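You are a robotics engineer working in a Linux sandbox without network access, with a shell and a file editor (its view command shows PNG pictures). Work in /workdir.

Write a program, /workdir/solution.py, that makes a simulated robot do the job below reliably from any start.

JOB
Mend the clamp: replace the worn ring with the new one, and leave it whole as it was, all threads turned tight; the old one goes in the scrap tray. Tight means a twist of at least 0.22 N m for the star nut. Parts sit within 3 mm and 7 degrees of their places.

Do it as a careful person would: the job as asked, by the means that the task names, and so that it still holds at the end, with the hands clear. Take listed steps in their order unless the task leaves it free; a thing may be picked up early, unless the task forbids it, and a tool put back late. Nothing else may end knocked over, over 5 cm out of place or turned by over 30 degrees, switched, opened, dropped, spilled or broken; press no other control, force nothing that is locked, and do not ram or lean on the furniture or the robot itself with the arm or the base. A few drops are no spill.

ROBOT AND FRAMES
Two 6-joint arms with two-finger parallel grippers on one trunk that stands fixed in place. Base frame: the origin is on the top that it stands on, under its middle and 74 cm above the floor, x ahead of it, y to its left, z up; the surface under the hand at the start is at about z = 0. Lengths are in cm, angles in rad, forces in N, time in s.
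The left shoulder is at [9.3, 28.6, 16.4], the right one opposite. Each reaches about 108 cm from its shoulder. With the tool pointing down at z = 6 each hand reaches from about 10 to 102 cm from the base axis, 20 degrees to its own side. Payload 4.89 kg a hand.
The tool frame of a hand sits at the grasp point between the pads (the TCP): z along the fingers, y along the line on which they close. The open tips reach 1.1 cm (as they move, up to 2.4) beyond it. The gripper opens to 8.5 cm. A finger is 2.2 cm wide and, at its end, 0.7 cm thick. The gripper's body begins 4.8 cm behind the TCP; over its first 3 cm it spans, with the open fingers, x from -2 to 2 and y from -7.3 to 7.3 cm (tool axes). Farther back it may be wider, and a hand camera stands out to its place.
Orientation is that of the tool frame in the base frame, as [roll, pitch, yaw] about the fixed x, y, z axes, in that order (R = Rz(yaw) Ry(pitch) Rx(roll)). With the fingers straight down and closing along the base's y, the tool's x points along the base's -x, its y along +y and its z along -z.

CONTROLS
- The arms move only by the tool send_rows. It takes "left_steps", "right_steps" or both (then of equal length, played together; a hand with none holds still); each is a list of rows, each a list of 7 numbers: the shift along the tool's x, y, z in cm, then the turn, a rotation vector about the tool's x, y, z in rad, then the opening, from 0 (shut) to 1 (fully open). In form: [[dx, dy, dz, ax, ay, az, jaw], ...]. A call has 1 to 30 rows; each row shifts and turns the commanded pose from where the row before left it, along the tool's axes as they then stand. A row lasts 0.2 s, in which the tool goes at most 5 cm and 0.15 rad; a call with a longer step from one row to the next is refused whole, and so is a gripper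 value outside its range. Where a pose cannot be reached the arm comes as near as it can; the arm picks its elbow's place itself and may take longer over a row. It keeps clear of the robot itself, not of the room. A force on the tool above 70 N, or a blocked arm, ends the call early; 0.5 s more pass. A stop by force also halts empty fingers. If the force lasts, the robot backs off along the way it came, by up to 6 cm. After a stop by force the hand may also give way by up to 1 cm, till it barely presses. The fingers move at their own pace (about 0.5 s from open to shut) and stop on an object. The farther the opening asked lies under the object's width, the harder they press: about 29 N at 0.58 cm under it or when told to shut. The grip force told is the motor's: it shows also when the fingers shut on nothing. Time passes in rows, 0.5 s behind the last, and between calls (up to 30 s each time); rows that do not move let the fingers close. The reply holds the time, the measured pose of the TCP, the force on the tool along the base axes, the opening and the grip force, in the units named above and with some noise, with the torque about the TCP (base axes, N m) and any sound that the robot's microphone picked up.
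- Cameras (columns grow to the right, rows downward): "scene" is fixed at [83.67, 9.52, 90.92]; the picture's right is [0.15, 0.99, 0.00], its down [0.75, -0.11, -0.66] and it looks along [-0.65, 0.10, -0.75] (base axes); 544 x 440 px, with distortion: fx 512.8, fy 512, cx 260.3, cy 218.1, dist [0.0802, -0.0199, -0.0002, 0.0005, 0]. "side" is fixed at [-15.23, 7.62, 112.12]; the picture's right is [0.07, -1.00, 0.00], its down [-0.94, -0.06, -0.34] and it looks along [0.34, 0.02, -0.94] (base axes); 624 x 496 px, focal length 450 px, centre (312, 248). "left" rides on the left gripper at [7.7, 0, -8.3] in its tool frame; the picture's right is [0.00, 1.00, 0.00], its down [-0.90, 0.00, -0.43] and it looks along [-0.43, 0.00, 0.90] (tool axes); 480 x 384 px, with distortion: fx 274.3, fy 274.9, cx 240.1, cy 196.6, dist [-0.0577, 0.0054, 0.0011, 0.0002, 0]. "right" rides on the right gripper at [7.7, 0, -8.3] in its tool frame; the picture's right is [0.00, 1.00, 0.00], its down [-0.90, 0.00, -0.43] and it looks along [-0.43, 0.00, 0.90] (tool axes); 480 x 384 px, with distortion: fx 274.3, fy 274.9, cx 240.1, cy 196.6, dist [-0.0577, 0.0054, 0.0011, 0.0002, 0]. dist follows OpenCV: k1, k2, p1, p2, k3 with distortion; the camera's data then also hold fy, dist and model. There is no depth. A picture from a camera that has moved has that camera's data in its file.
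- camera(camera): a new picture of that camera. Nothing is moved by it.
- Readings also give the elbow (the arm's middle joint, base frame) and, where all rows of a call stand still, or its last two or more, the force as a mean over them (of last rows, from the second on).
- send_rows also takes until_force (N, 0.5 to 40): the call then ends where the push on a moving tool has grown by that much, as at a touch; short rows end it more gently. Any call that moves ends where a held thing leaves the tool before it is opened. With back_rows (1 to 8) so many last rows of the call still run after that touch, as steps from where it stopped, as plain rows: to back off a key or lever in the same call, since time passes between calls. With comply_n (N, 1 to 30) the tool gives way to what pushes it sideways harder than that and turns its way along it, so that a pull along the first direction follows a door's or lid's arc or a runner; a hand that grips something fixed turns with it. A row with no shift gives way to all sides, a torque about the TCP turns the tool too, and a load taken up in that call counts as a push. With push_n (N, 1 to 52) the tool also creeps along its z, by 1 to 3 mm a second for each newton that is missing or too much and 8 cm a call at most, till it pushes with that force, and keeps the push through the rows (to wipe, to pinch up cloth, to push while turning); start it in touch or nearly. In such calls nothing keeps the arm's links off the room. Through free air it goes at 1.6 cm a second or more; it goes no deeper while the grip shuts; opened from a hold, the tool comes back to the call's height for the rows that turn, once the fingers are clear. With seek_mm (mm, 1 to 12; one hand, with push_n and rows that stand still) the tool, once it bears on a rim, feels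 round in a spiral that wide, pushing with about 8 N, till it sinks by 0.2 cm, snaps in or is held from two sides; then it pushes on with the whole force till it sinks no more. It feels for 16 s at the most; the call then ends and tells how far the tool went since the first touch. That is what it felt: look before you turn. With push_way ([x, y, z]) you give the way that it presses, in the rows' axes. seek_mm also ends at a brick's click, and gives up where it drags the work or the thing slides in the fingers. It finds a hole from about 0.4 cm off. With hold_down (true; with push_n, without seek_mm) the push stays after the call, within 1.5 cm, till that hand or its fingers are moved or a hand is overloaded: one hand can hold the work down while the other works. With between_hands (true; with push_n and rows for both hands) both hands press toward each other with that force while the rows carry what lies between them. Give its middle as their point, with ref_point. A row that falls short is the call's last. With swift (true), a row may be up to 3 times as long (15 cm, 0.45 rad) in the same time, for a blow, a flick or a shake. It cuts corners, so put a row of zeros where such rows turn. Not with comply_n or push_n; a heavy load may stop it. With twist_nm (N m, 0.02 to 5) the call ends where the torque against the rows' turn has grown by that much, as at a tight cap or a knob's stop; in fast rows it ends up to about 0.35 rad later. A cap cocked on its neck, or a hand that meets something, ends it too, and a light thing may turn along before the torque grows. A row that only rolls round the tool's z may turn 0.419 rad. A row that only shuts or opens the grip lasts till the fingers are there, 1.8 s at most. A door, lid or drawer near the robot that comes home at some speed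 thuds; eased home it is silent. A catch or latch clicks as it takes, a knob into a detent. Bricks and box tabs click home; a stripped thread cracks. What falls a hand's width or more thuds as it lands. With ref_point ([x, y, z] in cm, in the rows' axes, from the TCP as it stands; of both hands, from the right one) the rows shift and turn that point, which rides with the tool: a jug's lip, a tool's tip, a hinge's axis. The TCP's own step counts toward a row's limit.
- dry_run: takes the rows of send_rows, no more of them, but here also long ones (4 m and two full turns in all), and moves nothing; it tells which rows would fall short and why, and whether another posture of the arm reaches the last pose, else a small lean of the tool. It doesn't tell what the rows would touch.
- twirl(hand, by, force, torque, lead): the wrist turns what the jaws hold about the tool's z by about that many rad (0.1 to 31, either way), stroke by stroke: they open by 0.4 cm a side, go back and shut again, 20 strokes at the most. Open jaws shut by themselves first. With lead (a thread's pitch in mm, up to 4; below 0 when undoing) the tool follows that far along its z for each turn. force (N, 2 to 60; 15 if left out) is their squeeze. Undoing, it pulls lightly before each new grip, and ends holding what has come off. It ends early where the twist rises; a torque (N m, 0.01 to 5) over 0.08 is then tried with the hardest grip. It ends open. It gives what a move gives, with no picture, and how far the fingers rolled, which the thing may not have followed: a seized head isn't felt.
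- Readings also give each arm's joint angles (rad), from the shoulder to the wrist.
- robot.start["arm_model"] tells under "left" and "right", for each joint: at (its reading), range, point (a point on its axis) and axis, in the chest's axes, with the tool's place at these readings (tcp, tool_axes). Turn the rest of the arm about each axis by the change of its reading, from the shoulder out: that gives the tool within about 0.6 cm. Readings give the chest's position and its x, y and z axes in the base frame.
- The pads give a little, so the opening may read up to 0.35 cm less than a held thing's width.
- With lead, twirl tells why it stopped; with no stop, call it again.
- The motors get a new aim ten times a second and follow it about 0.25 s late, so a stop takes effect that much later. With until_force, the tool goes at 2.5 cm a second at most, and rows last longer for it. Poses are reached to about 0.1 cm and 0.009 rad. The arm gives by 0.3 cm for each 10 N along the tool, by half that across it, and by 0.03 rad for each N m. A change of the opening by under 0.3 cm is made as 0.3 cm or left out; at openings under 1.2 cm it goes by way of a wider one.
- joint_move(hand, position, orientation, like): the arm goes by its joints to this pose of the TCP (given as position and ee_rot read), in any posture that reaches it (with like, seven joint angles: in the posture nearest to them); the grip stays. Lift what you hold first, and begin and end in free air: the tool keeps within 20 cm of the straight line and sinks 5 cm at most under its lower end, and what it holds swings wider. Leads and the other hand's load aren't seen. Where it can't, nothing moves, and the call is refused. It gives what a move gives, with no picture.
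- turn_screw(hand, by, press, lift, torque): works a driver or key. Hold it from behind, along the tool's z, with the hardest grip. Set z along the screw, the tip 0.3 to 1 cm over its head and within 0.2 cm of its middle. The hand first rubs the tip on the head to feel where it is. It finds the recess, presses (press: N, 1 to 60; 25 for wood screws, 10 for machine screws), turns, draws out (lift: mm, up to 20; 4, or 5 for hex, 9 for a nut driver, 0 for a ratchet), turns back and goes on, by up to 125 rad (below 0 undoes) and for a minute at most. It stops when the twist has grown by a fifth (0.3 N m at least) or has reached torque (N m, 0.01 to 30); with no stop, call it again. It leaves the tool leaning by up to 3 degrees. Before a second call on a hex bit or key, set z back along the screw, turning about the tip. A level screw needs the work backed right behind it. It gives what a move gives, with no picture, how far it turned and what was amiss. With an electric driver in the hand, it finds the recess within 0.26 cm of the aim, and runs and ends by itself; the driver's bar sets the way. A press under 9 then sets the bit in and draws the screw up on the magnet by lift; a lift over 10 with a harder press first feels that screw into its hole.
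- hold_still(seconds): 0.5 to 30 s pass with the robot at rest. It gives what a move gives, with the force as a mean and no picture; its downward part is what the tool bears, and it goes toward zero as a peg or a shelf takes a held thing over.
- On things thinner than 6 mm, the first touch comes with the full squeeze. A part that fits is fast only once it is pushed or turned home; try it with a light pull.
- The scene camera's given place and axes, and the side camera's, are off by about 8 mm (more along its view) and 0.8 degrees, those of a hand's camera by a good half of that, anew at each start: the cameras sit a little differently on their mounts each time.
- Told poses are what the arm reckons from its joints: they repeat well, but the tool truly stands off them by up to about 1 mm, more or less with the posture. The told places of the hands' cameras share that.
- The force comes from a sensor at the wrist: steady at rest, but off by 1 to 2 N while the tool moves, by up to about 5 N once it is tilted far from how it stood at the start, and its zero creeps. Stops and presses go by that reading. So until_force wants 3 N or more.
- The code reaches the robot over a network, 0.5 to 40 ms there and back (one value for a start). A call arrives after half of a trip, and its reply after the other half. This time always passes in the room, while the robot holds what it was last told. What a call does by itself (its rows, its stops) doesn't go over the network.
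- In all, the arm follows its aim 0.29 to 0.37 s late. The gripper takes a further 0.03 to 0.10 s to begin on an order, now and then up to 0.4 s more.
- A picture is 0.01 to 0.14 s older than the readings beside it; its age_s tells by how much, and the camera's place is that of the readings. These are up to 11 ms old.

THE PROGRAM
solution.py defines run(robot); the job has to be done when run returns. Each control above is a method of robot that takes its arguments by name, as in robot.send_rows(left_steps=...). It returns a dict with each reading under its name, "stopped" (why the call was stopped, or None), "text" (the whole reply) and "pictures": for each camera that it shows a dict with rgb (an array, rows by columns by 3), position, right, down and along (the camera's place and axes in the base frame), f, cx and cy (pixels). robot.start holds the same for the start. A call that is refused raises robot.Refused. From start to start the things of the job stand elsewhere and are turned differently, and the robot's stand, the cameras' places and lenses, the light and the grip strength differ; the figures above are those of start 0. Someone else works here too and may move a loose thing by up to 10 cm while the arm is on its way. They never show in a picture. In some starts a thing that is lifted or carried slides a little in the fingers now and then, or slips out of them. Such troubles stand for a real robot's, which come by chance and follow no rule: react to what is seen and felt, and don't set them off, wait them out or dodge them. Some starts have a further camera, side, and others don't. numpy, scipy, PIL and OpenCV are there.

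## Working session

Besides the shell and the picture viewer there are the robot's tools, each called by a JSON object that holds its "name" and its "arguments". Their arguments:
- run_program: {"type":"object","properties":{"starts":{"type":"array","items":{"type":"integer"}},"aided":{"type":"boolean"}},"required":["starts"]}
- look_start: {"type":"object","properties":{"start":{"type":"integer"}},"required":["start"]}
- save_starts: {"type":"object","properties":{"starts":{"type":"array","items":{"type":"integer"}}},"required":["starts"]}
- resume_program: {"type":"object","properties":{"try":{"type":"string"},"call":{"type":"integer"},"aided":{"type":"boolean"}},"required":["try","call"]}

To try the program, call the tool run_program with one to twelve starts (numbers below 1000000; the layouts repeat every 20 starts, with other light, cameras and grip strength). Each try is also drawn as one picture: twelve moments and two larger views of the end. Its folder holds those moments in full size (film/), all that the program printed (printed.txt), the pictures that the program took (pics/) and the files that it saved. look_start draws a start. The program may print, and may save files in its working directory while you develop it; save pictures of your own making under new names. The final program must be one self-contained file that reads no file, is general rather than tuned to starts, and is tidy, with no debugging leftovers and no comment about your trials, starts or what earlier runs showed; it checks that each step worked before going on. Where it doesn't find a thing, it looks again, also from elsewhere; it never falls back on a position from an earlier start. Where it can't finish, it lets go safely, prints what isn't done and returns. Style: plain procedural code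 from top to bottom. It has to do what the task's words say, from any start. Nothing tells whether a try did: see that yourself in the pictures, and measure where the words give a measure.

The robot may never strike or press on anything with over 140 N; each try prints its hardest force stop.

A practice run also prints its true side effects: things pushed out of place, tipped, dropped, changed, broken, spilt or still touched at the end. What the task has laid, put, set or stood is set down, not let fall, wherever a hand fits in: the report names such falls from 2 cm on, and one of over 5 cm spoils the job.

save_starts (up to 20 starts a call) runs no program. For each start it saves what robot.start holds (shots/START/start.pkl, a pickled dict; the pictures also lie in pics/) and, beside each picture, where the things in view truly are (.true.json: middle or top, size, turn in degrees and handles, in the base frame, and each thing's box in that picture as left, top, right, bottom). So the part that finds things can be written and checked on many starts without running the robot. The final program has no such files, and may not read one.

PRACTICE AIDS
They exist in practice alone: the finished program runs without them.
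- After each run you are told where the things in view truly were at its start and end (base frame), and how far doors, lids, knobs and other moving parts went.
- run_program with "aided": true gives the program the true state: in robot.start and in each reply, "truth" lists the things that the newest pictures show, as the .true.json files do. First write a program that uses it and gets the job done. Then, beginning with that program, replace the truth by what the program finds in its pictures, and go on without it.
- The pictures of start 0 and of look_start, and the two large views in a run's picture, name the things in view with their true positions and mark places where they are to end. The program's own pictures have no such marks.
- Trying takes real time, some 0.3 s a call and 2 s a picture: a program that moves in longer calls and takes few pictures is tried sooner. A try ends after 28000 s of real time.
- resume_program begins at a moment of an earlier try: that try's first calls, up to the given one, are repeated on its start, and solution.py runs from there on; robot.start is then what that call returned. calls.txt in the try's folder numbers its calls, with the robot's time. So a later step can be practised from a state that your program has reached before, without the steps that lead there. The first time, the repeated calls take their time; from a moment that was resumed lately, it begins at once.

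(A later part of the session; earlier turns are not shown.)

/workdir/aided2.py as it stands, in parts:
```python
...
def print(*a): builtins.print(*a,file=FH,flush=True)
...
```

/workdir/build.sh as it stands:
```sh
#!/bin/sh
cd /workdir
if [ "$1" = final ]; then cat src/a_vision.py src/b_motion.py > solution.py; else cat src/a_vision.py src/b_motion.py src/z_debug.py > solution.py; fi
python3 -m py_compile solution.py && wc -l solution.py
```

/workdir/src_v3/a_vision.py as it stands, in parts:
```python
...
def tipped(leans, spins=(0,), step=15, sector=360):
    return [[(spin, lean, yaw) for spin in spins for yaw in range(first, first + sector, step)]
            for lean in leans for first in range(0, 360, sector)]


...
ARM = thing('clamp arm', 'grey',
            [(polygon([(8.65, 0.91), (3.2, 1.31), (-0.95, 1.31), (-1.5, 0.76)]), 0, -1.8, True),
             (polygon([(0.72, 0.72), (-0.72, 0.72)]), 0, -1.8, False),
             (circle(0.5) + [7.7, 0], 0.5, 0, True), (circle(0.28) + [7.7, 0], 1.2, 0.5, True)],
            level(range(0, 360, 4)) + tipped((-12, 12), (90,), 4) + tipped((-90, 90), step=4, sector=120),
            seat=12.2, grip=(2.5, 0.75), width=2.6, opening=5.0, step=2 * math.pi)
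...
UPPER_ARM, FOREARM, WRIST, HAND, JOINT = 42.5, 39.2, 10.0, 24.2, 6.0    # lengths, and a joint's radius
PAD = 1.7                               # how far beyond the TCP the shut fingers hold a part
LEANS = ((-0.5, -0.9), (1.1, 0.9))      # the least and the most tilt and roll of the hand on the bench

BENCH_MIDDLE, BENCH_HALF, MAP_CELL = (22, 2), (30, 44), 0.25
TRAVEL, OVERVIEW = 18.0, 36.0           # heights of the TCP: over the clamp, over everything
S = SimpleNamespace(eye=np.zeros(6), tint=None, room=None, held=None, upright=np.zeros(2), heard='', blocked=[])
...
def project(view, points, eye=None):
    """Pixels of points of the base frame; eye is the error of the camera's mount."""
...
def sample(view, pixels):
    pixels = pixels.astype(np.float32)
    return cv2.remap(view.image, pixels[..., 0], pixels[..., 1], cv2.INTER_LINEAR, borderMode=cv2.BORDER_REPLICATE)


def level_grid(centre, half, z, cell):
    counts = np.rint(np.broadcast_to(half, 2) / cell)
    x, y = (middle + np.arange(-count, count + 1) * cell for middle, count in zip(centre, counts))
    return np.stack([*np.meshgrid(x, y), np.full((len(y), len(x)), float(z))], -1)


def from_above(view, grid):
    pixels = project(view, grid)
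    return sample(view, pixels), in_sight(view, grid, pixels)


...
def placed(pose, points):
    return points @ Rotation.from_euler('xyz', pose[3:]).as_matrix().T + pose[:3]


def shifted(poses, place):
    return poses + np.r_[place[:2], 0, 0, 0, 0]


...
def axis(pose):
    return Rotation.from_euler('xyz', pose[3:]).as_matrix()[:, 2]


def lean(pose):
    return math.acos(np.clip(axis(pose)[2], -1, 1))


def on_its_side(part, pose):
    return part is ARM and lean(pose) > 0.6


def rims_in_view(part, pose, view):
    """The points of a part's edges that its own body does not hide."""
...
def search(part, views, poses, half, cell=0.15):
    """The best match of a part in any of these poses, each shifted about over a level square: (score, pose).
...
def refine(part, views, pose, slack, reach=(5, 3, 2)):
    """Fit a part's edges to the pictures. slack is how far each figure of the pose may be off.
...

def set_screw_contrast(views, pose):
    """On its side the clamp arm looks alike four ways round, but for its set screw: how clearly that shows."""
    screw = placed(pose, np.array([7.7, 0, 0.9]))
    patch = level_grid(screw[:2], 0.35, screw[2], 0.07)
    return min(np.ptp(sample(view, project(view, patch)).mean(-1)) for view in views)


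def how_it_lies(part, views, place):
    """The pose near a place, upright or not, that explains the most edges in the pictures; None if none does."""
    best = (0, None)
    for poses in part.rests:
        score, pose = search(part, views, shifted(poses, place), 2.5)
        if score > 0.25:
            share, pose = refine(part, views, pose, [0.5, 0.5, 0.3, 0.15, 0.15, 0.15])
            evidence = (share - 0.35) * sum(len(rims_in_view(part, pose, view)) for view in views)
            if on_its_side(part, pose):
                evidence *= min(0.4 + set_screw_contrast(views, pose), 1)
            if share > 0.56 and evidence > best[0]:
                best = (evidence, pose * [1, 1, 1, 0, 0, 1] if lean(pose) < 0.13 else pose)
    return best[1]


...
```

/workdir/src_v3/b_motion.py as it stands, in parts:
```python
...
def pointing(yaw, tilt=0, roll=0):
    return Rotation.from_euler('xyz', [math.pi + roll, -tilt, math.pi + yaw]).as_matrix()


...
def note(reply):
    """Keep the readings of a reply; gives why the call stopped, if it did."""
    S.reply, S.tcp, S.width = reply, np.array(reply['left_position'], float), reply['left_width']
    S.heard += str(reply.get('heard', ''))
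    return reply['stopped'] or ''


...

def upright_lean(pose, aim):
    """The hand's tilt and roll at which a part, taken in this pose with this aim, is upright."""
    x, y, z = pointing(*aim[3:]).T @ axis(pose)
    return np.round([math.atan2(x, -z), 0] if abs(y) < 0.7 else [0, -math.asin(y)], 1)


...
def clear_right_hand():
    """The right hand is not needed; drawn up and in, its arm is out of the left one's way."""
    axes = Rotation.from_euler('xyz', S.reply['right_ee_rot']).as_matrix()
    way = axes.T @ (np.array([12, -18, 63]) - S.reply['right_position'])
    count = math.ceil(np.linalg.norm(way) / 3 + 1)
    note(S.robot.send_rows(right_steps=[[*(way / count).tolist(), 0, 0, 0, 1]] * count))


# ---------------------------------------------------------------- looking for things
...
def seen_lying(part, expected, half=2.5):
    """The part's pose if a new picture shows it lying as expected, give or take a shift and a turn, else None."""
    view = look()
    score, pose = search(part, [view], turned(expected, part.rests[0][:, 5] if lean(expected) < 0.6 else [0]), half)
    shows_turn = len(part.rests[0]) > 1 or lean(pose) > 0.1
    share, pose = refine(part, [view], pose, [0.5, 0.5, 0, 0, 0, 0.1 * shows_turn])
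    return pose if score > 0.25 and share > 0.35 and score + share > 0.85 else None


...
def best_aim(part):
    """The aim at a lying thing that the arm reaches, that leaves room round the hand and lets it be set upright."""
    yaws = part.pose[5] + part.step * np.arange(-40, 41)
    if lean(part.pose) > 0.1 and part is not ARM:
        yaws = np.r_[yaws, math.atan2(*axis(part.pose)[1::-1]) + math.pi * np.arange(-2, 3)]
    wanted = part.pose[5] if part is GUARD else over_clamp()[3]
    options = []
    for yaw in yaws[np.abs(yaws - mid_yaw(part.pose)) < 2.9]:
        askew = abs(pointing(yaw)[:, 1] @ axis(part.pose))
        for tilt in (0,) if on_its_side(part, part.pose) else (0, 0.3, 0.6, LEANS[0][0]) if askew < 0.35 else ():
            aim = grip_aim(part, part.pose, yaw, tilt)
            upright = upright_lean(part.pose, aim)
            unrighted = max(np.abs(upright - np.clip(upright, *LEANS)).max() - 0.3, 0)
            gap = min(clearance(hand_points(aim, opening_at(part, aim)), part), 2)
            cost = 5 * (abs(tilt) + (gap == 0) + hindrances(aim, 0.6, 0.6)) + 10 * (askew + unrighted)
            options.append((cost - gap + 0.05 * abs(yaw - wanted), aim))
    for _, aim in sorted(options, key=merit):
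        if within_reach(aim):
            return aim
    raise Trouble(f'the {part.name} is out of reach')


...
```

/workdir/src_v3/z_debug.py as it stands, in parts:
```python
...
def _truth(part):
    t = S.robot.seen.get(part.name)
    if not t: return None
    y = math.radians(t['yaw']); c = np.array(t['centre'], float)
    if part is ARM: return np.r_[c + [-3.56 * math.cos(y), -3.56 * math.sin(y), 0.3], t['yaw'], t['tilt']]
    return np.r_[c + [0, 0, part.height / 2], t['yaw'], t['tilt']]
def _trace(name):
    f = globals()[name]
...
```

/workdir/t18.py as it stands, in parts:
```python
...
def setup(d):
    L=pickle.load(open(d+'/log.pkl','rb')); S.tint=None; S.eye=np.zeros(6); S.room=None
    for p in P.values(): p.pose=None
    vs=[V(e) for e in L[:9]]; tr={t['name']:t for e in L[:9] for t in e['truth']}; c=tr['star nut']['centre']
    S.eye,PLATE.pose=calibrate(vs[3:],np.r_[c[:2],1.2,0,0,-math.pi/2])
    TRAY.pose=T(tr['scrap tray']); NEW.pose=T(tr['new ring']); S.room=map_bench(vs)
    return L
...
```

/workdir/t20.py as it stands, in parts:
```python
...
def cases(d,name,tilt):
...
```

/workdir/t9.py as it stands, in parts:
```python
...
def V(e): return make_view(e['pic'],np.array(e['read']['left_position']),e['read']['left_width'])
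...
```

View /workdir/v/ud.png

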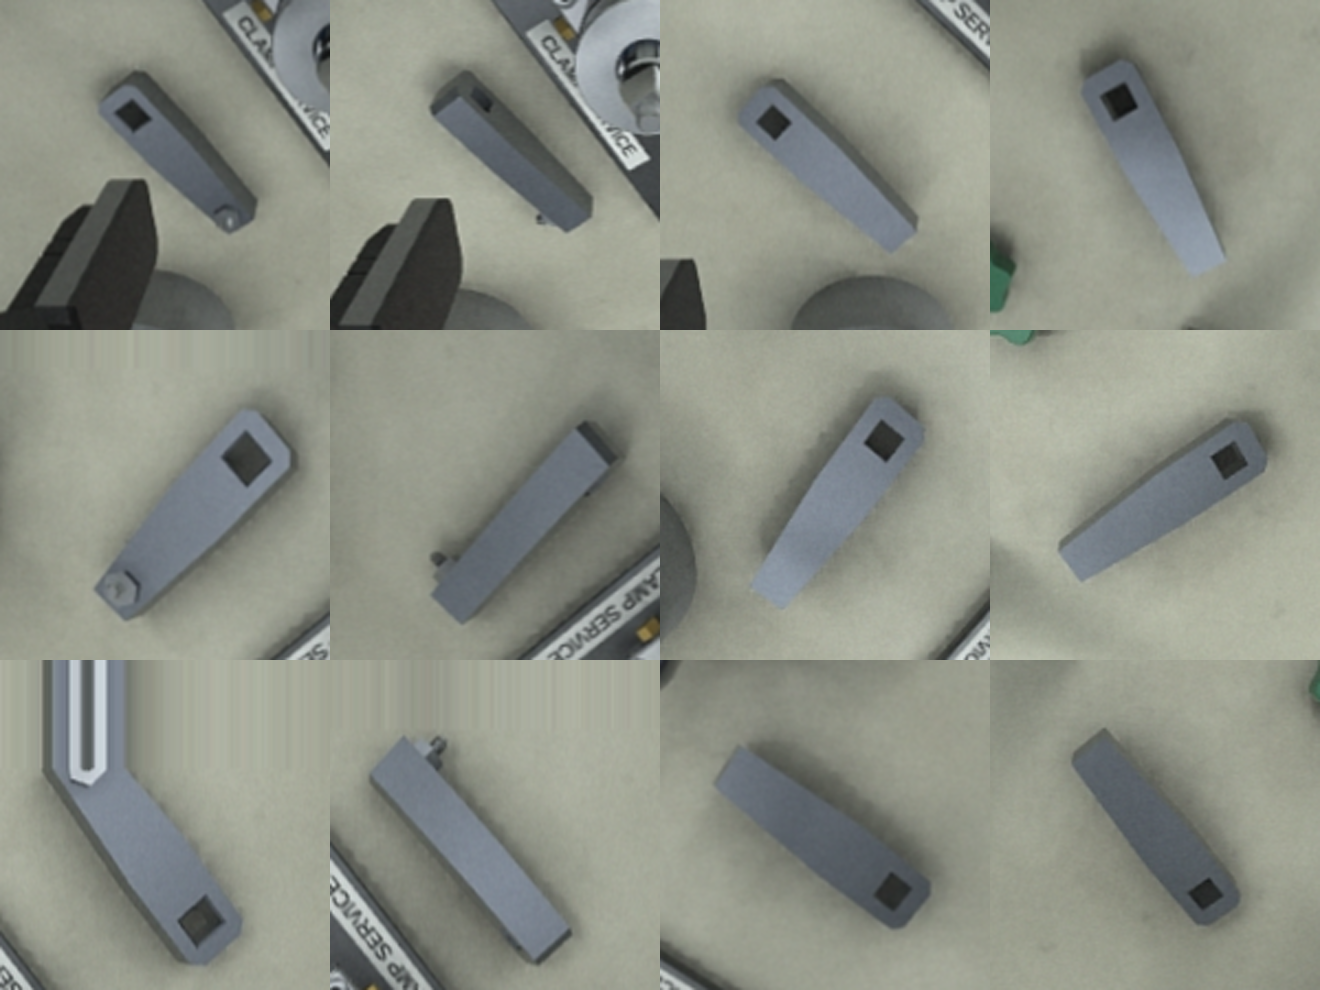

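```bash
cd /workdir && python3 - <<'E'
import re
a=open('src/a_vision.py').read(); b=open('src/b_motion.py').read()
def rep(s,o,n):
    assert s.count(o)==1,(o,s.count(o)); return s.replace(o,n)
a=rep(a,"tipped((-12, 12), (90,), 4) +","tipped((-12, 12, 172), (90,), 4) +")
a=rep(a,'''def on_its_side(part, pose):
    return part is ARM and lean(pose) > 0.6
''','''def rolled_over(part, pose):
    return part is ARM and lean(pose) > 0.6


def on_its_side(part, pose):
    return rolled_over(part, pose) and lean(pose) < 2.5
''')
a=rep(a,"LEANS = ((-0.5, -0.9), (1.1, 0.9))","LEANS = ((-0.5, -1.1), (1.1, 1.1))")
b=rep(b,'''def upright_lean(pose, aim):
    """The hand's tilt and roll at which a part, taken in this pose with this aim, is upright."""
    x, y, z = pointing(*aim[3:]).T @ axis(pose)
    return np.round([math.atan2(x, -z), 0] if abs(y) < 0.7 else [0, -math.asin(y)], 1)
''','''def upright_lean(part, aim):
    """The hand's tilt and roll at which a lying part, taken with this aim, is upright."""
    x, y, z = pointing(*aim[3:]).T @ axis(part.pose)
    return np.round([0, math.atan2(-y, -z)] if rolled_over(part, part.pose) else [math.atan2(x, -z), 0], 1)
''')
b=b.replace("upright_lean(part.pose, aim)","upright_lean(part, aim)")
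b=rep(b,"for tilt in (0,) if on_its_side(part, part.pose) else","for tilt in (0,) if rolled_over(part, part.pose) else")
b=rep(b,'''    """The right hand is not needed; drawn up and in, its arm is out of the left one's way."""''','''    """The right hand is not needed; drawn in and held level high up, it is out of the left arm's way."""''')
b=rep(b,"np.array([12, -18, 63])","np.array([12, -18, 68])")
b=rep(b,'''0, 0, 0, 1]] * count))
''','''0, 0, 0, 1]] * count))
    note(S.robot.send_rows(right_steps=[[0, 0, 0, 0, -0.12, 0, 1]] * 14, ref_point=[0, 0, -HAND]))
''')
open('src/a_vision.py','w').write(a); open('src/b_motion.py','w').write(b)
E
cat t18.py | head -30
cat > t24.py <<'E'
from t20 import *
def job(a):
    d,name,tilt=a; L=setup(d); out=[]
    for i,t in cases(d,name,tilt)[:18]:
        views=[V(e) for e in L[i:i+3]]; R=[]; part=ARM
        for k,poses in enumerate(part.rests):
            score,pose=search(part,views,shifted(poses,np.array(t['centre'])+[.5,-.5,0]),2.5)
            if score>0.25:
                share,pose=refine(part,views,pose,[0.5,0.5,0.3,0.15,0.15,0.15])
                ev=(share-0.35)*sum(len(rims_in_view(part,pose,v)) for v in views)
                c=set_screw_contrast(views,pose)
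                if on_its_side(part,pose): ev*=min(0.4+c,1)
                R.append((ev*(share>0.56),f"[{k}] ev {ev:.0f} q {share:.2f} c {c:.2f} lean {math.degrees(lean(pose)):.0f} err {np.linalg.norm(placed(pose,part.middle)-t['centre']):.2f}"))
        R.sort(reverse=True)
        out.append(f"{d[-7:]} {i} tilt {t['tilt']} -> "+' | '.join(r[1] for r in R[:3]))
    return out
if __name__=='__main__':
    for o in Pool(2).imap(job,[('runs/031_start155','clamp arm',0),('runs/031_start141','clamp arm',0),('runs/031_start147','clamp arm',0),('runs/029_start101','clamp arm',0)]): print('\n'.join(o))
E
./build.sh final; timeout 560 python3 t24.py
```

```text
from t9 import *
def setup(d):
    L=pickle.load(open(d+'/log.pkl','rb')); S.tint=None; S.eye=np.zeros(6); S.room=None
    for p in P.values(): p.pose=None
    vs=[V(e) for e in L[:9]]; tr={t['name']:t for e in L[:9] for t in e['truth']}; c=tr['star nut']['centre']
    S.eye,PLATE.pose=calibrate(vs[3:],np.r_[c[:2],1.2,0,0,-math.pi/2])
    TRAY.pose=T(tr['scrap tray']); NEW.pose=T(tr['new ring']); S.room=map_bench(vs)
    return L
def known(L,i,but):
    tr={t['name']:t for e in L[:i+1] for t in e['truth']}
    for k,p in P.items():
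        if k in tr: p.pose=T(tr[k])
    return tr[but]
if __name__=='__main__':
    L=setup('runs/027_start104'); known(L,80,'chip guard'); v=V(L[80]); x=np.array([40.69,-9.19,2.62,1.55,0.16,3.14])
    for half in (2.5,12):
        t0=time.time(); s,y=search(GUARD,[v],[x],half); print(s,y,refine(GUARD,[v],y,[.5,.5,0,0,0,.1]),time.time()-t0)
    for d,k in (('runs/027_start107','clamp arm'),('runs/026_start64','clamp arm'),('runs/027_start107','chip guard'),('runs/027_start104','chip guard')):
        L=setup(d); ii=[i for i,e in enumerate(L) if 'hunt_look_round' in e['name'] and ('take_off' in e['name'])==(k=='clamp arm' and '107' in d)]
        i=ii[0] if k=='clamp arm' else ii[-3]; t=known(L,i+2,k); t0=time.time()
        r=search_bench(P[k],[V(e) for e in L[i:i+3]],np.vstack([poses[::2] for poses in P[k].rests]))
        print(d,k,t['centre'],t['tilt'],'%.0f s'%(time.time()-t0),[(round(s,2),placed(x,P[k].middle)[:2].round().tolist()) for s,x in r[:4]])
1168 solution.py
tart155 35 tilt 90 -> [6] ev 344 q 0.87 c 0.66 lean 90 err 0.10 | [5] ev 334 q 0.85 c 0.66 lean 90 err 0.10 | [8] ev 236 q 0.83 c 0.33 lean 90 err 1.18
tart155 41 tilt 90 -> [6] ev 299 q 0.83 c 0.53 lean 90 err 0.08 | [5] ev 249 q 0.77 c 0.48 lean 90 err 0.43 | [9] ev 207 q 0.82 c 0.26 lean 90 err 1.14
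tart155 55 tilt 90 -> [9] ev 257 q 0.80 c 0.58 lean 90 err 0.12 | [7] ev 257 q 0.80 c 0.58 lean 90 err 0.12 | [4] ev 152 q 0.77 c 0.21 lean 90 err 1.09
tart155 66 tilt 90 -> [9] ev 317 q 0.89 c 0.62 lean 91 err 0.13 | [4] ev 175 q 0.79 c 0.29 lean 92 err 0.14 | [6] ev 143 q 0.84 c 0.09 lean 89 err 1.32
tart155 70 tilt 90 -> [9] ev 299 q 0.79 c 0.60 lean 91 err 0.10 | [6] ev 122 q 0.71 c 0.10 lean 89 err 1.29 | [7] ev 122 q 0.71 c 0.11 lean 88 err 1.30
tart155 77 tilt 172 -> [3] ev 267 q 0.82 c 0.05 lean 172 err 0.08 | [0] ev 239 q 0.72 c 0.02 lean 8 err 1.21 | [2] ev 231 q 0.71 c 0.02 lean 8 err 1.22
tart155 83 tilt 172 -> [3] ev 249 q 0.74 c 0.05 lean 172 err 0.09 | [0] ev 231 q 0.67 c 0.06 lean 8 err 1.23 | [2] ev 214 q 0.65 c 0.06 lean 8 err 1.23
tart155 89 tilt 172 -> [3] ev 214 q 0.68 c 0.04 lean 171 err 0.10 | [0] ev 202 q 0.63 c 0.05 lean 8 err 1.16 | [2] ev 185 q 0.61 c 0.05 lean 9 err 1.18
tart155 95 tilt 172 -> [3] ev 228 q 0.72 c 0.05 lean 171 err 0.12 | [2] ev 202 q 0.65 c 0.03 lean 9 err 1.22 | [0] ev 192 q 0.64 c 0.03 lean 8 err 1.21
tart155 101 tilt 172 -> [3] ev 257 q 0.75 c 0.03 lean 172 err 0.07 | [2] ev 226 q 0.66 c 0.02 lean 8 err 1.23 | [0] ev 222 q 0.66 c 0.02 lean 8 err 1.22
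tart155 107 tilt 172 -> [3] ev 253 q 0.74 c 0.05 lean 172 err 0.10 | [2] ev 222 q 0.66 c 0.05 lean 8 err 1.21 | [0] ev 188 q 0.64 c 0.03 lean 15 err 1.19
tart155 113 tilt 172 -> [3] ev 281 q 0.79 c 0.04 lean 172 err 0.10 | [0] ev 259 q 0.72 c 0.04 lean 9 err 1.20 | [2] ev 254 q 0.71 c 0.04 lean 9 err 1.21
tart155 119 tilt 172 -> [3] ev 208 q 0.70 c 0.02 lean 167 err 0.25 | [2] ev 193 q 0.63 c 0.04 lean 12 err 1.22 | [9] ev 22 q 0.41 c 0.13 lean 84 err 0.51
tart155 123 tilt 172 -> [3] ev 215 q 0.71 c 0.02 lean 167 err 0.28 | [2] ev 190 q 0.63 c 0.04 lean 13 err 1.20 | [0] ev 159 q 0.59 c 0.04 lean 14 err 1.06
tart155 129 tilt 172 -> [3] ev 307 q 0.82 c 0.04 lean 172 err 0.09 | [2] ev 282 q 0.74 c 0.04 lean 8 err 1.23 | [0] ev 278 q 0.73 c 0.04 lean 8 err 1.23
tart155 135 tilt 172 -> [3] ev 325 q 0.85 c 0.06 lean 172 err 0.08 | [0] ev 302 q 0.77 c 0.04 lean 8 err 1.18 | [2] ev 290 q 0.75 c 0.04 lean 8 err 1.19
tart155 141 tilt 172 -> [3] ev 305 q 0.83 c 0.03 lean 172 err 0.06 | [0] ev 273 q 0.73 c 0.02 lean 9 err 1.17 | [2] ev 258 q 0.72 c 0.02 lean 8 err 1.18
tart155 163 tilt 0 -> [0] ev 242 q 0.72 c 0.24 lean 11 err 0.11 | [3] ev 152 q 0.62 c 0.38 lean 167 err 0.74 | [9] ev 32 q 0.42 c 0.27 lean 90 err 0.74
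tart141 32 tilt 0 -> [2] ev 370 q 0.89 c 0.29 lean 2 err 0.11 | [0] ev 356 q 0.87 c 0.29 lean 2 err 0.11 | [3] ev 338 q 0.90 c 0.37 lean 178 err 1.21
tart141 38 tilt 0 -> [0] ev 261 q 0.73 c 0.28 lean 10 err 0.13 | [3] ev 254 q 0.77 c 0.19 lean 171 err 1.18 | [2] ev 174 q 0.60 c 0.32 lean 12 err 0.44
tart141 46 tilt 90 -> [6] ev 304 q 0.85 c 0.50 lean 89 err 0.10 | [9] ev 205 q 0.84 c 0.23 lean 91 err 1.20 | [4] ev 179 q 0.75 c 0.30 lean 92 err 1.19
tart141 52 tilt 90 -> [6] ev 205 q 0.73 c 0.41 lean 91 err 0.07 | [9] ev 129 q 0.71 c 0.13 lean 89 err 1.28 | [7] ev 114 q 0.72 c 0.07 lean 92 err 0.09
tart141 58 tilt 90 -> [6] ev 202 q 0.70 c 0.46 lean 90 err 0.07 | [4] ev 116 q 0.68 c 0.12 lean 92 err 1.18 | [9] ev 113 q 0.67 c 0.12 lean 90 err 1.22
tart141 64 tilt 0 -> [0] ev 323 q 0.80 c 0.32 lean 0 err 0.07 | [2] ev 303 q 0.78 c 0.32 lean 0 err 0.08 | [3] ev 296 q 0.82 c 0.32 lean 180 err 1.17
tart147 30 tilt 0 -> [0] ev 311 q 0.82 c 0.30 lean 1 err 0.07 | [3] ev 296 q 0.87 c 0.25 lean 179 err 1.22 | [2] ev 225 q 0.69 c 0.31 lean 4 err 0.18
tart147 36 tilt 0 -> [0] ev 324 q 0.84 c 0.36 lean 1 err 0.09 | [3] ev 313 q 0.89 c 0.42 lean 179 err 1.12 | [2] ev 174 q 0.62 c 0.27 lean 10 err 0.59
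tart147 44 tilt 90 -> [6] ev 275 q 0.85 c 0.41 lean 89 err 0.09 | [9] ev 214 q 0.83 c 0.25 lean 91 err 1.21 | [4] ev 155 q 0.78 c 0.20 lean 93 err 1.18
tart147 50 tilt 0 -> [0] ev 294 q 0.78 c 0.43 lean 12 err 0.08 | [3] ev 264 q 0.79 c 0.37 lean 168 err 1.16 | [2] ev 180 q 0.62 c 0.60 lean 14 err 0.37
tart101 17 tilt 90 -> [5] ev 307 q 0.85 c 0.60 lean 91 err 0.06 | [4] ev 185 q 0.81 c 0.20 lean 88 err 1.20 | [7] ev 149 q 0.81 c 0.08 lean 92 err 0.08
tart101 162 tilt 90 -> [5] ev 251 q 0.88 c 0.52 lean 90 err 0.11 | [4] ev 146 q 0.82 c 0.20 lean 90 err 1.22 | [8] ev 143 q 0.83 c 0.16 lean 90 err 1.23
tart101 165 tilt 90 -> [5] ev 302 q 0.86 c 0.64 lean 90 err 0.04 | [8] ev 159 q 0.81 c 0.17 lean 90 err 1.22 | [4] ev 141 q 0.76 c 0.19 lean 90 err 1.21
tart101 168 tilt 90 -> [5] ev 290 q 0.85 c 0.71 lean 90 err 0.11 | [8] ev 157 q 0.81 c 0.19 lean 90 err 1.19 | [4] ev 132 q 0.75 c 0.16 lean 91 err 1.18
tart101 171 tilt 90 -> [5] ev 284 q 0.84 c 0.62 lean 90 err 0.09 | [8] ev 148 q 0.79 c 0.17 lean 90 err 1.15 | [4] ev 133 q 0.72 c 0.17 lean 91 err 1.14
tart101 174 tilt 90 -> [5] ev 370 q 0.92 c 0.58 lean 90 err 0.07 | [8] ev 203 q 0.89 c 0.17 lean 90 err 1.25 | [6] ev 181 q 0.77 c 0.25 lean 90 err 1.25
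tart101 177 tilt 90 -> [5] ev 269 q 0.90 c 0.47 lean 90 err 0.06 | [8] ev 170 q 0.85 c 0.19 lean 90 err 1.18 | [6] ev 105 q 0.70 c 0.11 lean 92 err 1.16
tart101 181 tilt 90 -> [5] ev 310 q 0.90 c 0.76 lean 90 err 0.06 | [8] ev 163 q 0.86 c 0.16 lean 90 err 1.19 | [6] ev 101 q 0.69 c 0.11 lean 92 err 1.17
tart101 187 tilt 90 -> [5] ev 224 q 0.73 c 0.60 lean 81 err 0.18 | [8] ev 110 q 0.65 c 0.25 lean 100 err 1.00 | [9] ev 72 q 0.65 c 0.05 lean 80 err 0.22
tart101 190 tilt 90 -> [5] ev 200 q 0.74 c 0.47 lean 85 err 0.15 | [8] ev 121 q 0.73 c 0.13 lean 95 err 1.06 | [6] ev 103 q 0.74 c 0.05 lean 95 err 1.07
tart101 193 tilt 90 -> [5] ev 206 q 0.70 c 0.46 lean 85 err 0.18 | [8] ev 121 q 0.71 c 0.10 lean 95 err 1.09 | [6] ev 104 q 0.68 c 0.07 lean 94 err 1.11
tart101 196 tilt 90 -> [5] ev 255 q 0.86 c 0.45 lean 90 err 0.07 | [8] ev 163 q 0.87 c 0.13 lean 90 err 1.19 | [4] ev 136 q 0.79 c 0.14 lean 91 err 1.18
tart101 199 tilt 90 -> [5] ev 282 q 0.77 c 0.66 lean 90 err 0.08 | [8] ev 148 q 0.78 c 0.12 lean 86 err 1.21 | [4] ev 140 q 0.74 c 0.14 lean 87 err 1.20
tart101 202 tilt 90 -> [5] ev 215 q 0.70 c 0.52 lean 90 err 0.06 | [4] ev 145 q 0.72 c 0.19 lean 92 err 1.10 | [8] ev 122 q 0.68 c 0.14 lean 90 err 1.14
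tart101 205 tilt 90 -> [6] ev 210 q 0.80 c 0.40 lean 90 err 0.03 | [5] ev 207 q 0.79 c 0.40 lean 90 err 0.03 | [8] ev 147 q 0.78 c 0.19 lean 90 err 1.22
tart101 209 tilt 90 -> [5] ev 224 q 0.80 c 0.46 lean 90 err 0.03 | [6] ev 220 q 0.79 c 0.47 lean 90 err 0.03 | [8] ev 149 q 0.76 c 0.23 lean 90 err 1.22
tart101 215 tilt 90 -> [5] ev 234 q 0.76 c 0.56 lean 90 err 0.05 | [8] ev 149 q 0.74 c 0.24 lean 90 err 1.23 | [4] ev 112 q 0.70 c 0.13 lean 90 err 1.23
```

```bash
cd /workdir && python3 - <<'E'
a=open('src/a_vision.py').read()
def rep(s,o,n):
    assert s.count(o)==1,(o,s.count(o)); return s.replace(o,n)
a=rep(a,'''def set_screw_contrast(views, pose):
    """On its side the clamp arm looks alike four ways round, but for its set screw: how clearly that shows."""
    screw = placed(pose, np.array([7.7, 0, 0.9]))
    patch = level_grid(screw[:2], 0.35, screw[2], 0.07)
    return min(np.ptp(sample(view, project(view, patch)).mean(-1)) for view in views)
''','''def set_screw_support(views, pose):
    """The clamp arm looks much alike either way up, but for its set screw: how well that bears a pose out."""
    if lean(pose) > UPSIDE_DOWN:
        return 0.52
    screw = placed(pose, np.array([7.7, 0, 0.9]))
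    patches = [from_above(view, level_grid(screw[:2], 0.35, screw[2], 0.07)) for view in views]
    return min(0.4 + min((np.ptp(image.mean(-1)) for image, seen in patches if seen.all()), default=0.2), 1)
''')
a=rep(a,'''            if on_its_side(part, pose):
                evidence *= min(0.4 + set_screw_contrast(views, pose), 1)
''','''            if part is ARM:
                evidence *= set_screw_support(views, pose)
''')
a=rep(a,"and lean(pose) < 2.5","and lean(pose) < UPSIDE_DOWN")
a=rep(a,"""of the hand on the bench
""","""of the hand on the bench
FALLEN, UPSIDE_DOWN = 0.6, 2.5          # the leans of a part from which on it is so
""")
a=rep(a,"lean(pose) > 0.6","lean(pose) > FALLEN")
open('src/a_vision.py','w').write(a)
b=open('src/b_motion.py').read()
b=rep(b,"if lean(expected) < 0.6 else","if lean(expected) < FALLEN else")
open('src/b_motion.py','w').write(b)
E
cat > t24.py <<'E'
from t20 import *
import glob
def job(d):
    out=[]
    C=[c for c in cases(d,'clamp arm',0)]
    C=[c for c in C if c[1]['tilt']<40][:5]+[c for c in C if c[1]['tilt']>140][:3]+[c for c in C if 40<=c[1]['tilt']<=140][:1]
    if not C: return out
    try: L=setup(d)
    except Exception as e: return [d+' setup failed']
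    for i,t in C:
        views=[V(e) for e in L[i:i+3]]; R=[]; part=ARM
        for k,poses in enumerate(part.rests):
            if t['tilt']!=90 and k not in (0,3): continue
            score,pose=search(part,views,shifted(poses,np.array(t['centre'])+[.5,-.5,0]),2.5)
            if score>0.25:
                share,pose=refine(part,views,pose,[0.5,0.5,0.3,0.15,0.15,0.15])
                ev=(share-0.35)*sum(len(rims_in_view(part,pose,v)) for v in views)
                c=set_screw_support(views,pose); ev*=c
                R.append((ev*(share>0.56),f"[{k}] ev {ev:.0f} q {share:.2f} c {c:.2f} lean {math.degrees(lean(pose)):.0f} err {np.linalg.norm(placed(pose,part.middle)-t['centre']):.2f}"))
        R.sort(reverse=True)
        out.append(f"{d[5:]} {i} tilt {t['tilt']} -> "+' | '.join(r[1] for r in R[:2]))
    return out
if __name__=='__main__':
    D=[d for d in sorted(glob.glob('runs/0[23]*')) if d>'runs/022' and glob.glob(d+'/log.pkl') and '= examine clamp arm' in open(d+'/log.txt').read()]
    for o in Pool(2).imap(job,D):
        if o: print('\n'.join(o),flush=True)
E
./build.sh final; timeout 570 python3 t24.py
```

```text
1171 solution.py
026_start64 38 tilt 0 -> [0] ev 171 q 0.81 c 0.55 lean 0 err 0.02 | [3] ev 156 q 0.85 c 0.52 lean 180 err 1.21
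027_start102 92 tilt 0 -> [0] ev 192 q 0.72 c 0.72 lean 5 err 0.03 | [3] ev 151 q 0.80 c 0.52 lean 179 err 1.18
027_start102 100 tilt 0 -> [0] ev 196 q 0.73 c 0.70 lean 4 err 0.06 | [3] ev 139 q 0.76 c 0.52 lean 177 err 1.19
027_start102 106 tilt 0 -> [0] ev 198 q 0.69 c 0.81 lean 6 err 0.11 | [3] ev 115 q 0.69 c 0.52 lean 174 err 1.18
027_start102 114 tilt 0 -> [0] ev 201 q 0.72 c 0.77 lean 8 err 0.07 | [3] ev 124 q 0.72 c 0.52 lean 172 err 1.17
027_start102 123 tilt 0 -> [0] ev 260 q 0.81 c 0.77 lean 2 err 0.10 | [3] ev 164 q 0.83 c 0.52 lean 178 err 1.21
027_start107 23 tilt 90 -> [9] ev 261 q 0.74 c 1.00 lean 93 err 0.14 | [4] ev 170 q 0.69 c 0.74 lean 92 err 0.13
029_start100 130 tilt 0 -> [0] ev 215 q 0.80 c 0.70 lean 2 err 0.08 | [3] ev 152 q 0.83 c 0.52 lean 178 err 1.14
029_start100 138 tilt 0 -> [0] ev 172 q 0.71 c 0.72 lean 11 err 0.05 | [3] ev 122 q 0.74 c 0.52 lean 169 err 1.18
029_start100 158 tilt 0 -> [0] ev 175 q 0.74 c 0.62 lean 1 err 0.03 | [3] ev 153 q 0.81 c 0.52 lean 180 err 1.20
029_start101 17 tilt 90 -> [5] ev 307 q 0.85 c 1.00 lean 91 err 0.06 | [4] ev 185 q 0.81 c 0.60 lean 88 err 1.20
029_start104 108 tilt 0 -> [0] ev 162 q 0.70 c 0.67 lean 6 err 0.11 | [3] ev 118 q 0.71 c 0.52 lean 175 err 1.09
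029_start104 116 tilt 0 -> [0] ev 213 q 0.75 c 0.73 lean 0 err 0.09 | [3] ev 147 q 0.78 c 0.52 lean 180 err 1.11
029_start107 98 tilt 0 -> [0] ev 240 q 0.84 c 0.68 lean 1 err 0.10 | [3] ev 167 q 0.84 c 0.52 lean 179 err 1.20
029_start107 106 tilt 0 -> [0] ev 218 q 0.80 c 0.68 lean 1 err 0.09 | [3] ev 159 q 0.82 c 0.52 lean 180 err 1.17
029_start107 114 tilt 0 -> [0] ev 191 q 0.76 c 0.68 lean 9 err 0.08 | [3] ev 133 q 0.77 c 0.52 lean 173 err 1.15
030_start120 51 tilt 180 -> [3] ev 147 q 0.78 c 0.52 lean 179 err 0.09 | [0] ev 110 q 0.69 c 0.44 lean 1 err 1.16
030_start120 74 tilt 180 -> [3] ev 151 q 0.79 c 0.52 lean 179 err 0.08 | [0] ev 127 q 0.71 c 0.49 lean 1 err 1.18
030_start120 78 tilt 180 -> [3] ev 128 q 0.74 c 0.52 lean 179 err 0.09 | [0] ev 90 q 0.65 c 0.43 lean 1 err 1.21
030_start121 42 tilt 0 -> [0] ev 230 q 0.86 c 0.62 lean 1 err 0.03 | [3] ev 117 q 0.70 c 0.52 lean 178 err 1.15
030_start121 61 tilt 0 -> [0] ev 243 q 0.87 c 0.67 lean 0 err 0.07 | [3] ev 177 q 0.89 c 0.52 lean 180 err 1.16
030_start121 30 tilt 90 -> [9] ev 259 q 0.80 c 0.96 lean 90 err 0.08 | [6] ev 200 q 0.76 c 0.73 lean 90 err 1.16
030_start127 29 tilt 0 -> [0] ev 215 q 0.86 c 0.58 lean 1 err 0.09 | [3] ev 185 q 0.89 c 0.52 lean 179 err 1.20
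030_start127 54 tilt 0 -> [0] ev 185 q 0.77 c 0.65 lean 0 err 0.01 | [3] ev 144 q 0.80 c 0.52 lean 180 err 1.20
030_start127 43 tilt 90 -> [6] ev 263 q 0.87 c 0.81 lean 90 err 0.09 | [9] ev 136 q 0.82 c 0.48 lean 90 err 1.25
030_start135 59 tilt 0 -> [0] ev 204 q 0.73 c 0.73 lean 1 err 0.10 | [3] ev 148 q 0.78 c 0.52 lean 179 err 1.12
030_start135 41 tilt 90 -> [6] ev 252 q 0.80 c 0.83 lean 90 err 0.07 | [9] ev 146 q 0.78 c 0.51 lean 90 err 1.13
031_start141 32 tilt 0 -> [0] ev 247 q 0.87 c 0.69 lean 2 err 0.11 | [3] ev 176 q 0.90 c 0.52 lean 178 err 1.21
031_start141 38 tilt 0 -> [0] ev 178 q 0.73 c 0.68 lean 10 err 0.13 | [3] ev 132 q 0.77 c 0.52 lean 171 err 1.18
031_start141 64 tilt 0 -> [0] ev 234 q 0.80 c 0.72 lean 0 err 0.07 | [3] ev 154 q 0.82 c 0.52 lean 180 err 1.17
031_start141 46 tilt 90 -> [6] ev 304 q 0.85 c 0.90 lean 89 err 0.10 | [9] ev 205 q 0.84 c 0.63 lean 91 err 1.20
031_start147 30 tilt 0 -> [0] ev 219 q 0.82 c 0.70 lean 1 err 0.07 | [3] ev 154 q 0.87 c 0.52 lean 179 err 1.22
031_start147 36 tilt 0 -> [0] ev 245 q 0.84 c 0.76 lean 1 err 0.09 | [3] ev 163 q 0.89 c 0.52 lean 179 err 1.12
031_start147 50 tilt 0 -> [0] ev 244 q 0.78 c 0.83 lean 12 err 0.08 | [3] ev 137 q 0.79 c 0.52 lean 168 err 1.16
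031_start147 44 tilt 90 -> [6] ev 275 q 0.85 c 0.81 lean 89 err 0.09 | [9] ev 214 q 0.83 c 0.65 lean 91 err 1.21
031_start155 163 tilt 0 -> [0] ev 155 q 0.72 c 0.64 lean 11 err 0.11 | [3] ev 79 q 0.62 c 0.52 lean 167 err 0.74
031_start155 77 tilt 172 -> [3] ev 139 q 0.82 c 0.52 lean 172 err 0.08 | [0] ev 101 q 0.72 c 0.42 lean 8 err 1.21
031_start155 83 tilt 172 -> [3] ev 129 q 0.74 c 0.52 lean 172 err 0.09 | [0] ev 105 q 0.67 c 0.46 lean 8 err 1.23
031_start155 89 tilt 172 -> [3] ev 111 q 0.68 c 0.52 lean 171 err 0.10 | [0] ev 91 q 0.63 c 0.45 lean 8 err 1.16
031_start155 35 tilt 90 -> [6] ev 344 q 0.87 c 1.00 lean 90 err 0.10 | [5] ev 334 q 0.85 c 1.00 lean 90 err 0.10
```

```bash
cd /workdir && cat > src/x_flip.py <<'E'

# ---- arm upside down experiment
_rise, _n = rise, []
def rise(step=3.0):
    part, who = S.held, sys._getframe(1).f_code.co_name
    if part is ARM and who == 'pick_up':
        tilt = S.robot.seen[part.name]['tilt']; print('ARM taken at tilt', tilt, 'upright', S.upright)
        if tilt > 150: _n.extend([1] * 9)
        if len(_n) < 4:
            _n.append(1)
            S.upright = -S.upright if S.upright[1] else np.array([0, 3.1 * (-1) ** int(abs(S.eye[0]) * 1e6)])
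    _rise(step)
E
./build.sh && cat src/x_flip.py >> solution.py && python3 -m py_compile solution.py
```

```text
1230 solution.py
```

{"name": "run_program", "arguments": {"starts": [140,155,153,158], "aided": true}}

```text
start 140: the program ran to its end; ended at 1205 s after 563 calls; force stops 0; side effects: none; picture: runs/032_start140/film.png
truly, at the start (base frame, cm): new ring middle [3.7, 14.0, 0.7], turned -11.0 degrees; clamp arm middle [22.5, 4.4, 11.9], turned -90.0 degrees; chip guard middle [22.5, 8.0, 8.0], turned -90.0 degrees; star nut middle [22.5, 8.0, 13.4], turned -90.0 degrees; swing scrap top [21.5, -16.0, 0.4], turned -90.0 degrees; leaflet middle [47.1, 13.9, 13.3], turned -85.0 degrees; leaflet middle [85.1, 7.0, 13.3], turned 90.0 degrees
truly, at the end (base frame, cm): new ring middle [22.5, 8.0, 7.7], turned -56.0 degrees; clamp arm middle [-1.0, -19.9, 1.5], turned -89.0 degrees; chip guard middle [22.5, 8.0, 8.0], turned -90.0 degrees; star nut middle [27.0, 21.4, 1.2], turned 90.0 degrees; worn ring middle [21.5, -15.9, 1.1], turned -90.0 degrees; swing scrap top [21.5, -16.0, 0.4], turned -90.0 degrees; scrap tray middle [21.5, -16.0, 1.5], turned -90.0 degrees
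ARM taken at tilt 0 upright [-0.  0.]
ARM taken at tilt 0 upright [-0.5  0. ]
ARM taken at tilt 0 upright [0.3 0. ]
Trying again: the clamp arm is out of reach
Trying again: the clamp arm is out of reach
Trying again: the clamp arm is out of reach
Trying again: the clamp arm is out of reach
Trying again: the clamp arm is out of reach
Stopped: the clamp arm is out of reach. Not done: fit the clamp arm, screw the star nut tight.

start 155: the program ran to its end; ended at 2968 s after 1315 calls; force stops 0; side effects: none; picture: runs/032_start155/film.png
truly, at the start (base frame, cm): new ring middle [6.8, 6.9, 0.7], turned 162.0 degrees; clamp arm middle [22.5, 9.4, 11.9], turned -90.0 degrees; chip guard middle [22.5, 13.0, 8.0], turned -90.0 degrees; star nut middle [22.5, 13.0, 13.4], turned -90.0 degrees; swing scrap top [21.5, -11.0, 0.4], turned -90.0 degrees; leaflet middle [50.1, 5.7, 13.3], turned -96.0 degrees; scrap tray middle [21.5, -11.0, 1.5], turned -90.0 degrees
truly, at the end (base frame, cm): new ring middle [22.5, 13.0, 7.7], turned -73.0 degrees; clamp arm middle [13.8, 10.9, 1.5], turned -91.0 degrees; chip guard middle [22.5, 13.0, 8.0], turned -168.0 degrees; star nut middle [31.6, 28.0, 1.2], turned 90.0 degrees; worn ring middle [21.6, -10.8, 1.1], turned -90.0 degrees; swing scrap top [21.5, -11.0, 0.4], turned -90.0 degrees; scrap tray middle [21.5, -11.0, 1.5], turned -90.0 degrees
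ARM taken at tilt 0 upright [-0.  0.]
Trying again: the hand did not get to the clamp arm
Trying again: the hand did not get to the clamp arm
Trying again: the hand did not get to the clamp arm
Trying again: the hand did not get to the clamp arm
Trying again: the hand did not get to the clamp arm
Stopped: the hand did not get to the clamp arm. Not done: fit the clamp arm, screw the star nut tight.

start 153: the program ran to its end; ended at 1087 s after 513 calls; force stops 0; side effects: none; picture: runs/032_start153/film.png
truly, at the start (base frame, cm): new ring middle [26.1, 31.7, 0.7], turned 56.0 degrees; clamp arm middle [22.5, 4.4, 11.9], turned -90.0 degrees; chip guard middle [22.5, 8.0, 8.0], turned -90.0 degrees; star nut middle [22.5, 8.0, 13.4], turned -90.0 degrees; swing scrap top [21.5, -16.0, 0.4], turned -90.0 degrees; leaflet middle [47.7, 10.7, 13.3], turned -78.0 degrees; leaflet middle [85.1, 7.0, 13.3], turned 90.0 degrees
truly, at the end (base frame, cm): new ring middle [22.5, 8.0, 7.7], turned 57.0 degrees; clamp arm middle [22.5, 4.4, 11.9], turned -89.0 degrees; chip guard middle [22.5, 8.0, 8.0], turned -89.0 degrees; star nut middle [22.5, 8.0, 13.4], turned 93.0 degrees; worn ring middle [21.6, -16.1, 1.1], turned -90.0 degrees; swing scrap top [21.5, -16.0, 0.4], turned -90.0 degrees; leaflet middle [47.7, 10.7, 13.3], turned -78.0 degrees; scrap tray middle [21.5, -16.0, 1.5], turned -90.0 degrees
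ARM taken at tilt 0 upright [0. 0.]
ARM taken at tilt 0 upright [0. 0.]
ARM taken at tilt 0 upright [-0.  0.]
ARM taken at tilt 0 upright [-0.  0.]
Trying again: the clamp arm slipped out of the fingers
ARM taken at tilt 0 upright [0. 0.]
The clamp is mended.

start 158: the program ran to its end; ended at 1210 s after 474 calls; force stops 0; side effects: none; picture: runs/032_start158/film.png
truly, at the start (base frame, cm): new ring middle [13.3, 22.4, 0.7], turned 54.0 degrees; clamp arm middle [22.5, 4.4, 11.9], turned -90.0 degrees; chip guard middle [22.5, 8.0, 8.0], turned -90.0 degrees; star nut middle [22.5, 8.0, 13.4], turned -90.0 degrees; swing scrap top [21.5, -16.0, 0.4], turned -90.0 degrees; leaflet middle [47.1, -4.8, 13.3], turned -88.0 degrees
truly, at the end (base frame, cm): new ring middle [22.5, 7.9, 7.7], turned 51.0 degrees; clamp arm middle [22.5, 4.5, 11.9], turned -90.0 degrees; chip guard middle [22.5, 8.0, 8.0], turned -89.0 degrees; star nut middle [22.5, 8.0, 13.4], turned 84.0 degrees; worn ring middle [21.5, -15.8, 1.1], turned -90.0 degrees; swing scrap top [21.5, -16.0, 0.4], turned -90.0 degrees; leaflet middle [47.9, -5.1, 13.3], turned -90.0 degrees; scrap tray middle [21.5, -16.0, 1.5], turned -90.0 degrees
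ARM taken at tilt 0 upright [-0.  0.]
ARM taken at tilt 0 upright [-0.  0.]
ARM taken at tilt 0 upright [-0.  0.]
ARM taken at tilt 0 upright [-0.  0.]
ARM taken at tilt 0 upright [-0.  0.]
Trying again: the clamp arm slipped out of the fingers
ARM taken at tilt 0 upright [-0.  0.]
The clamp is mended.
```

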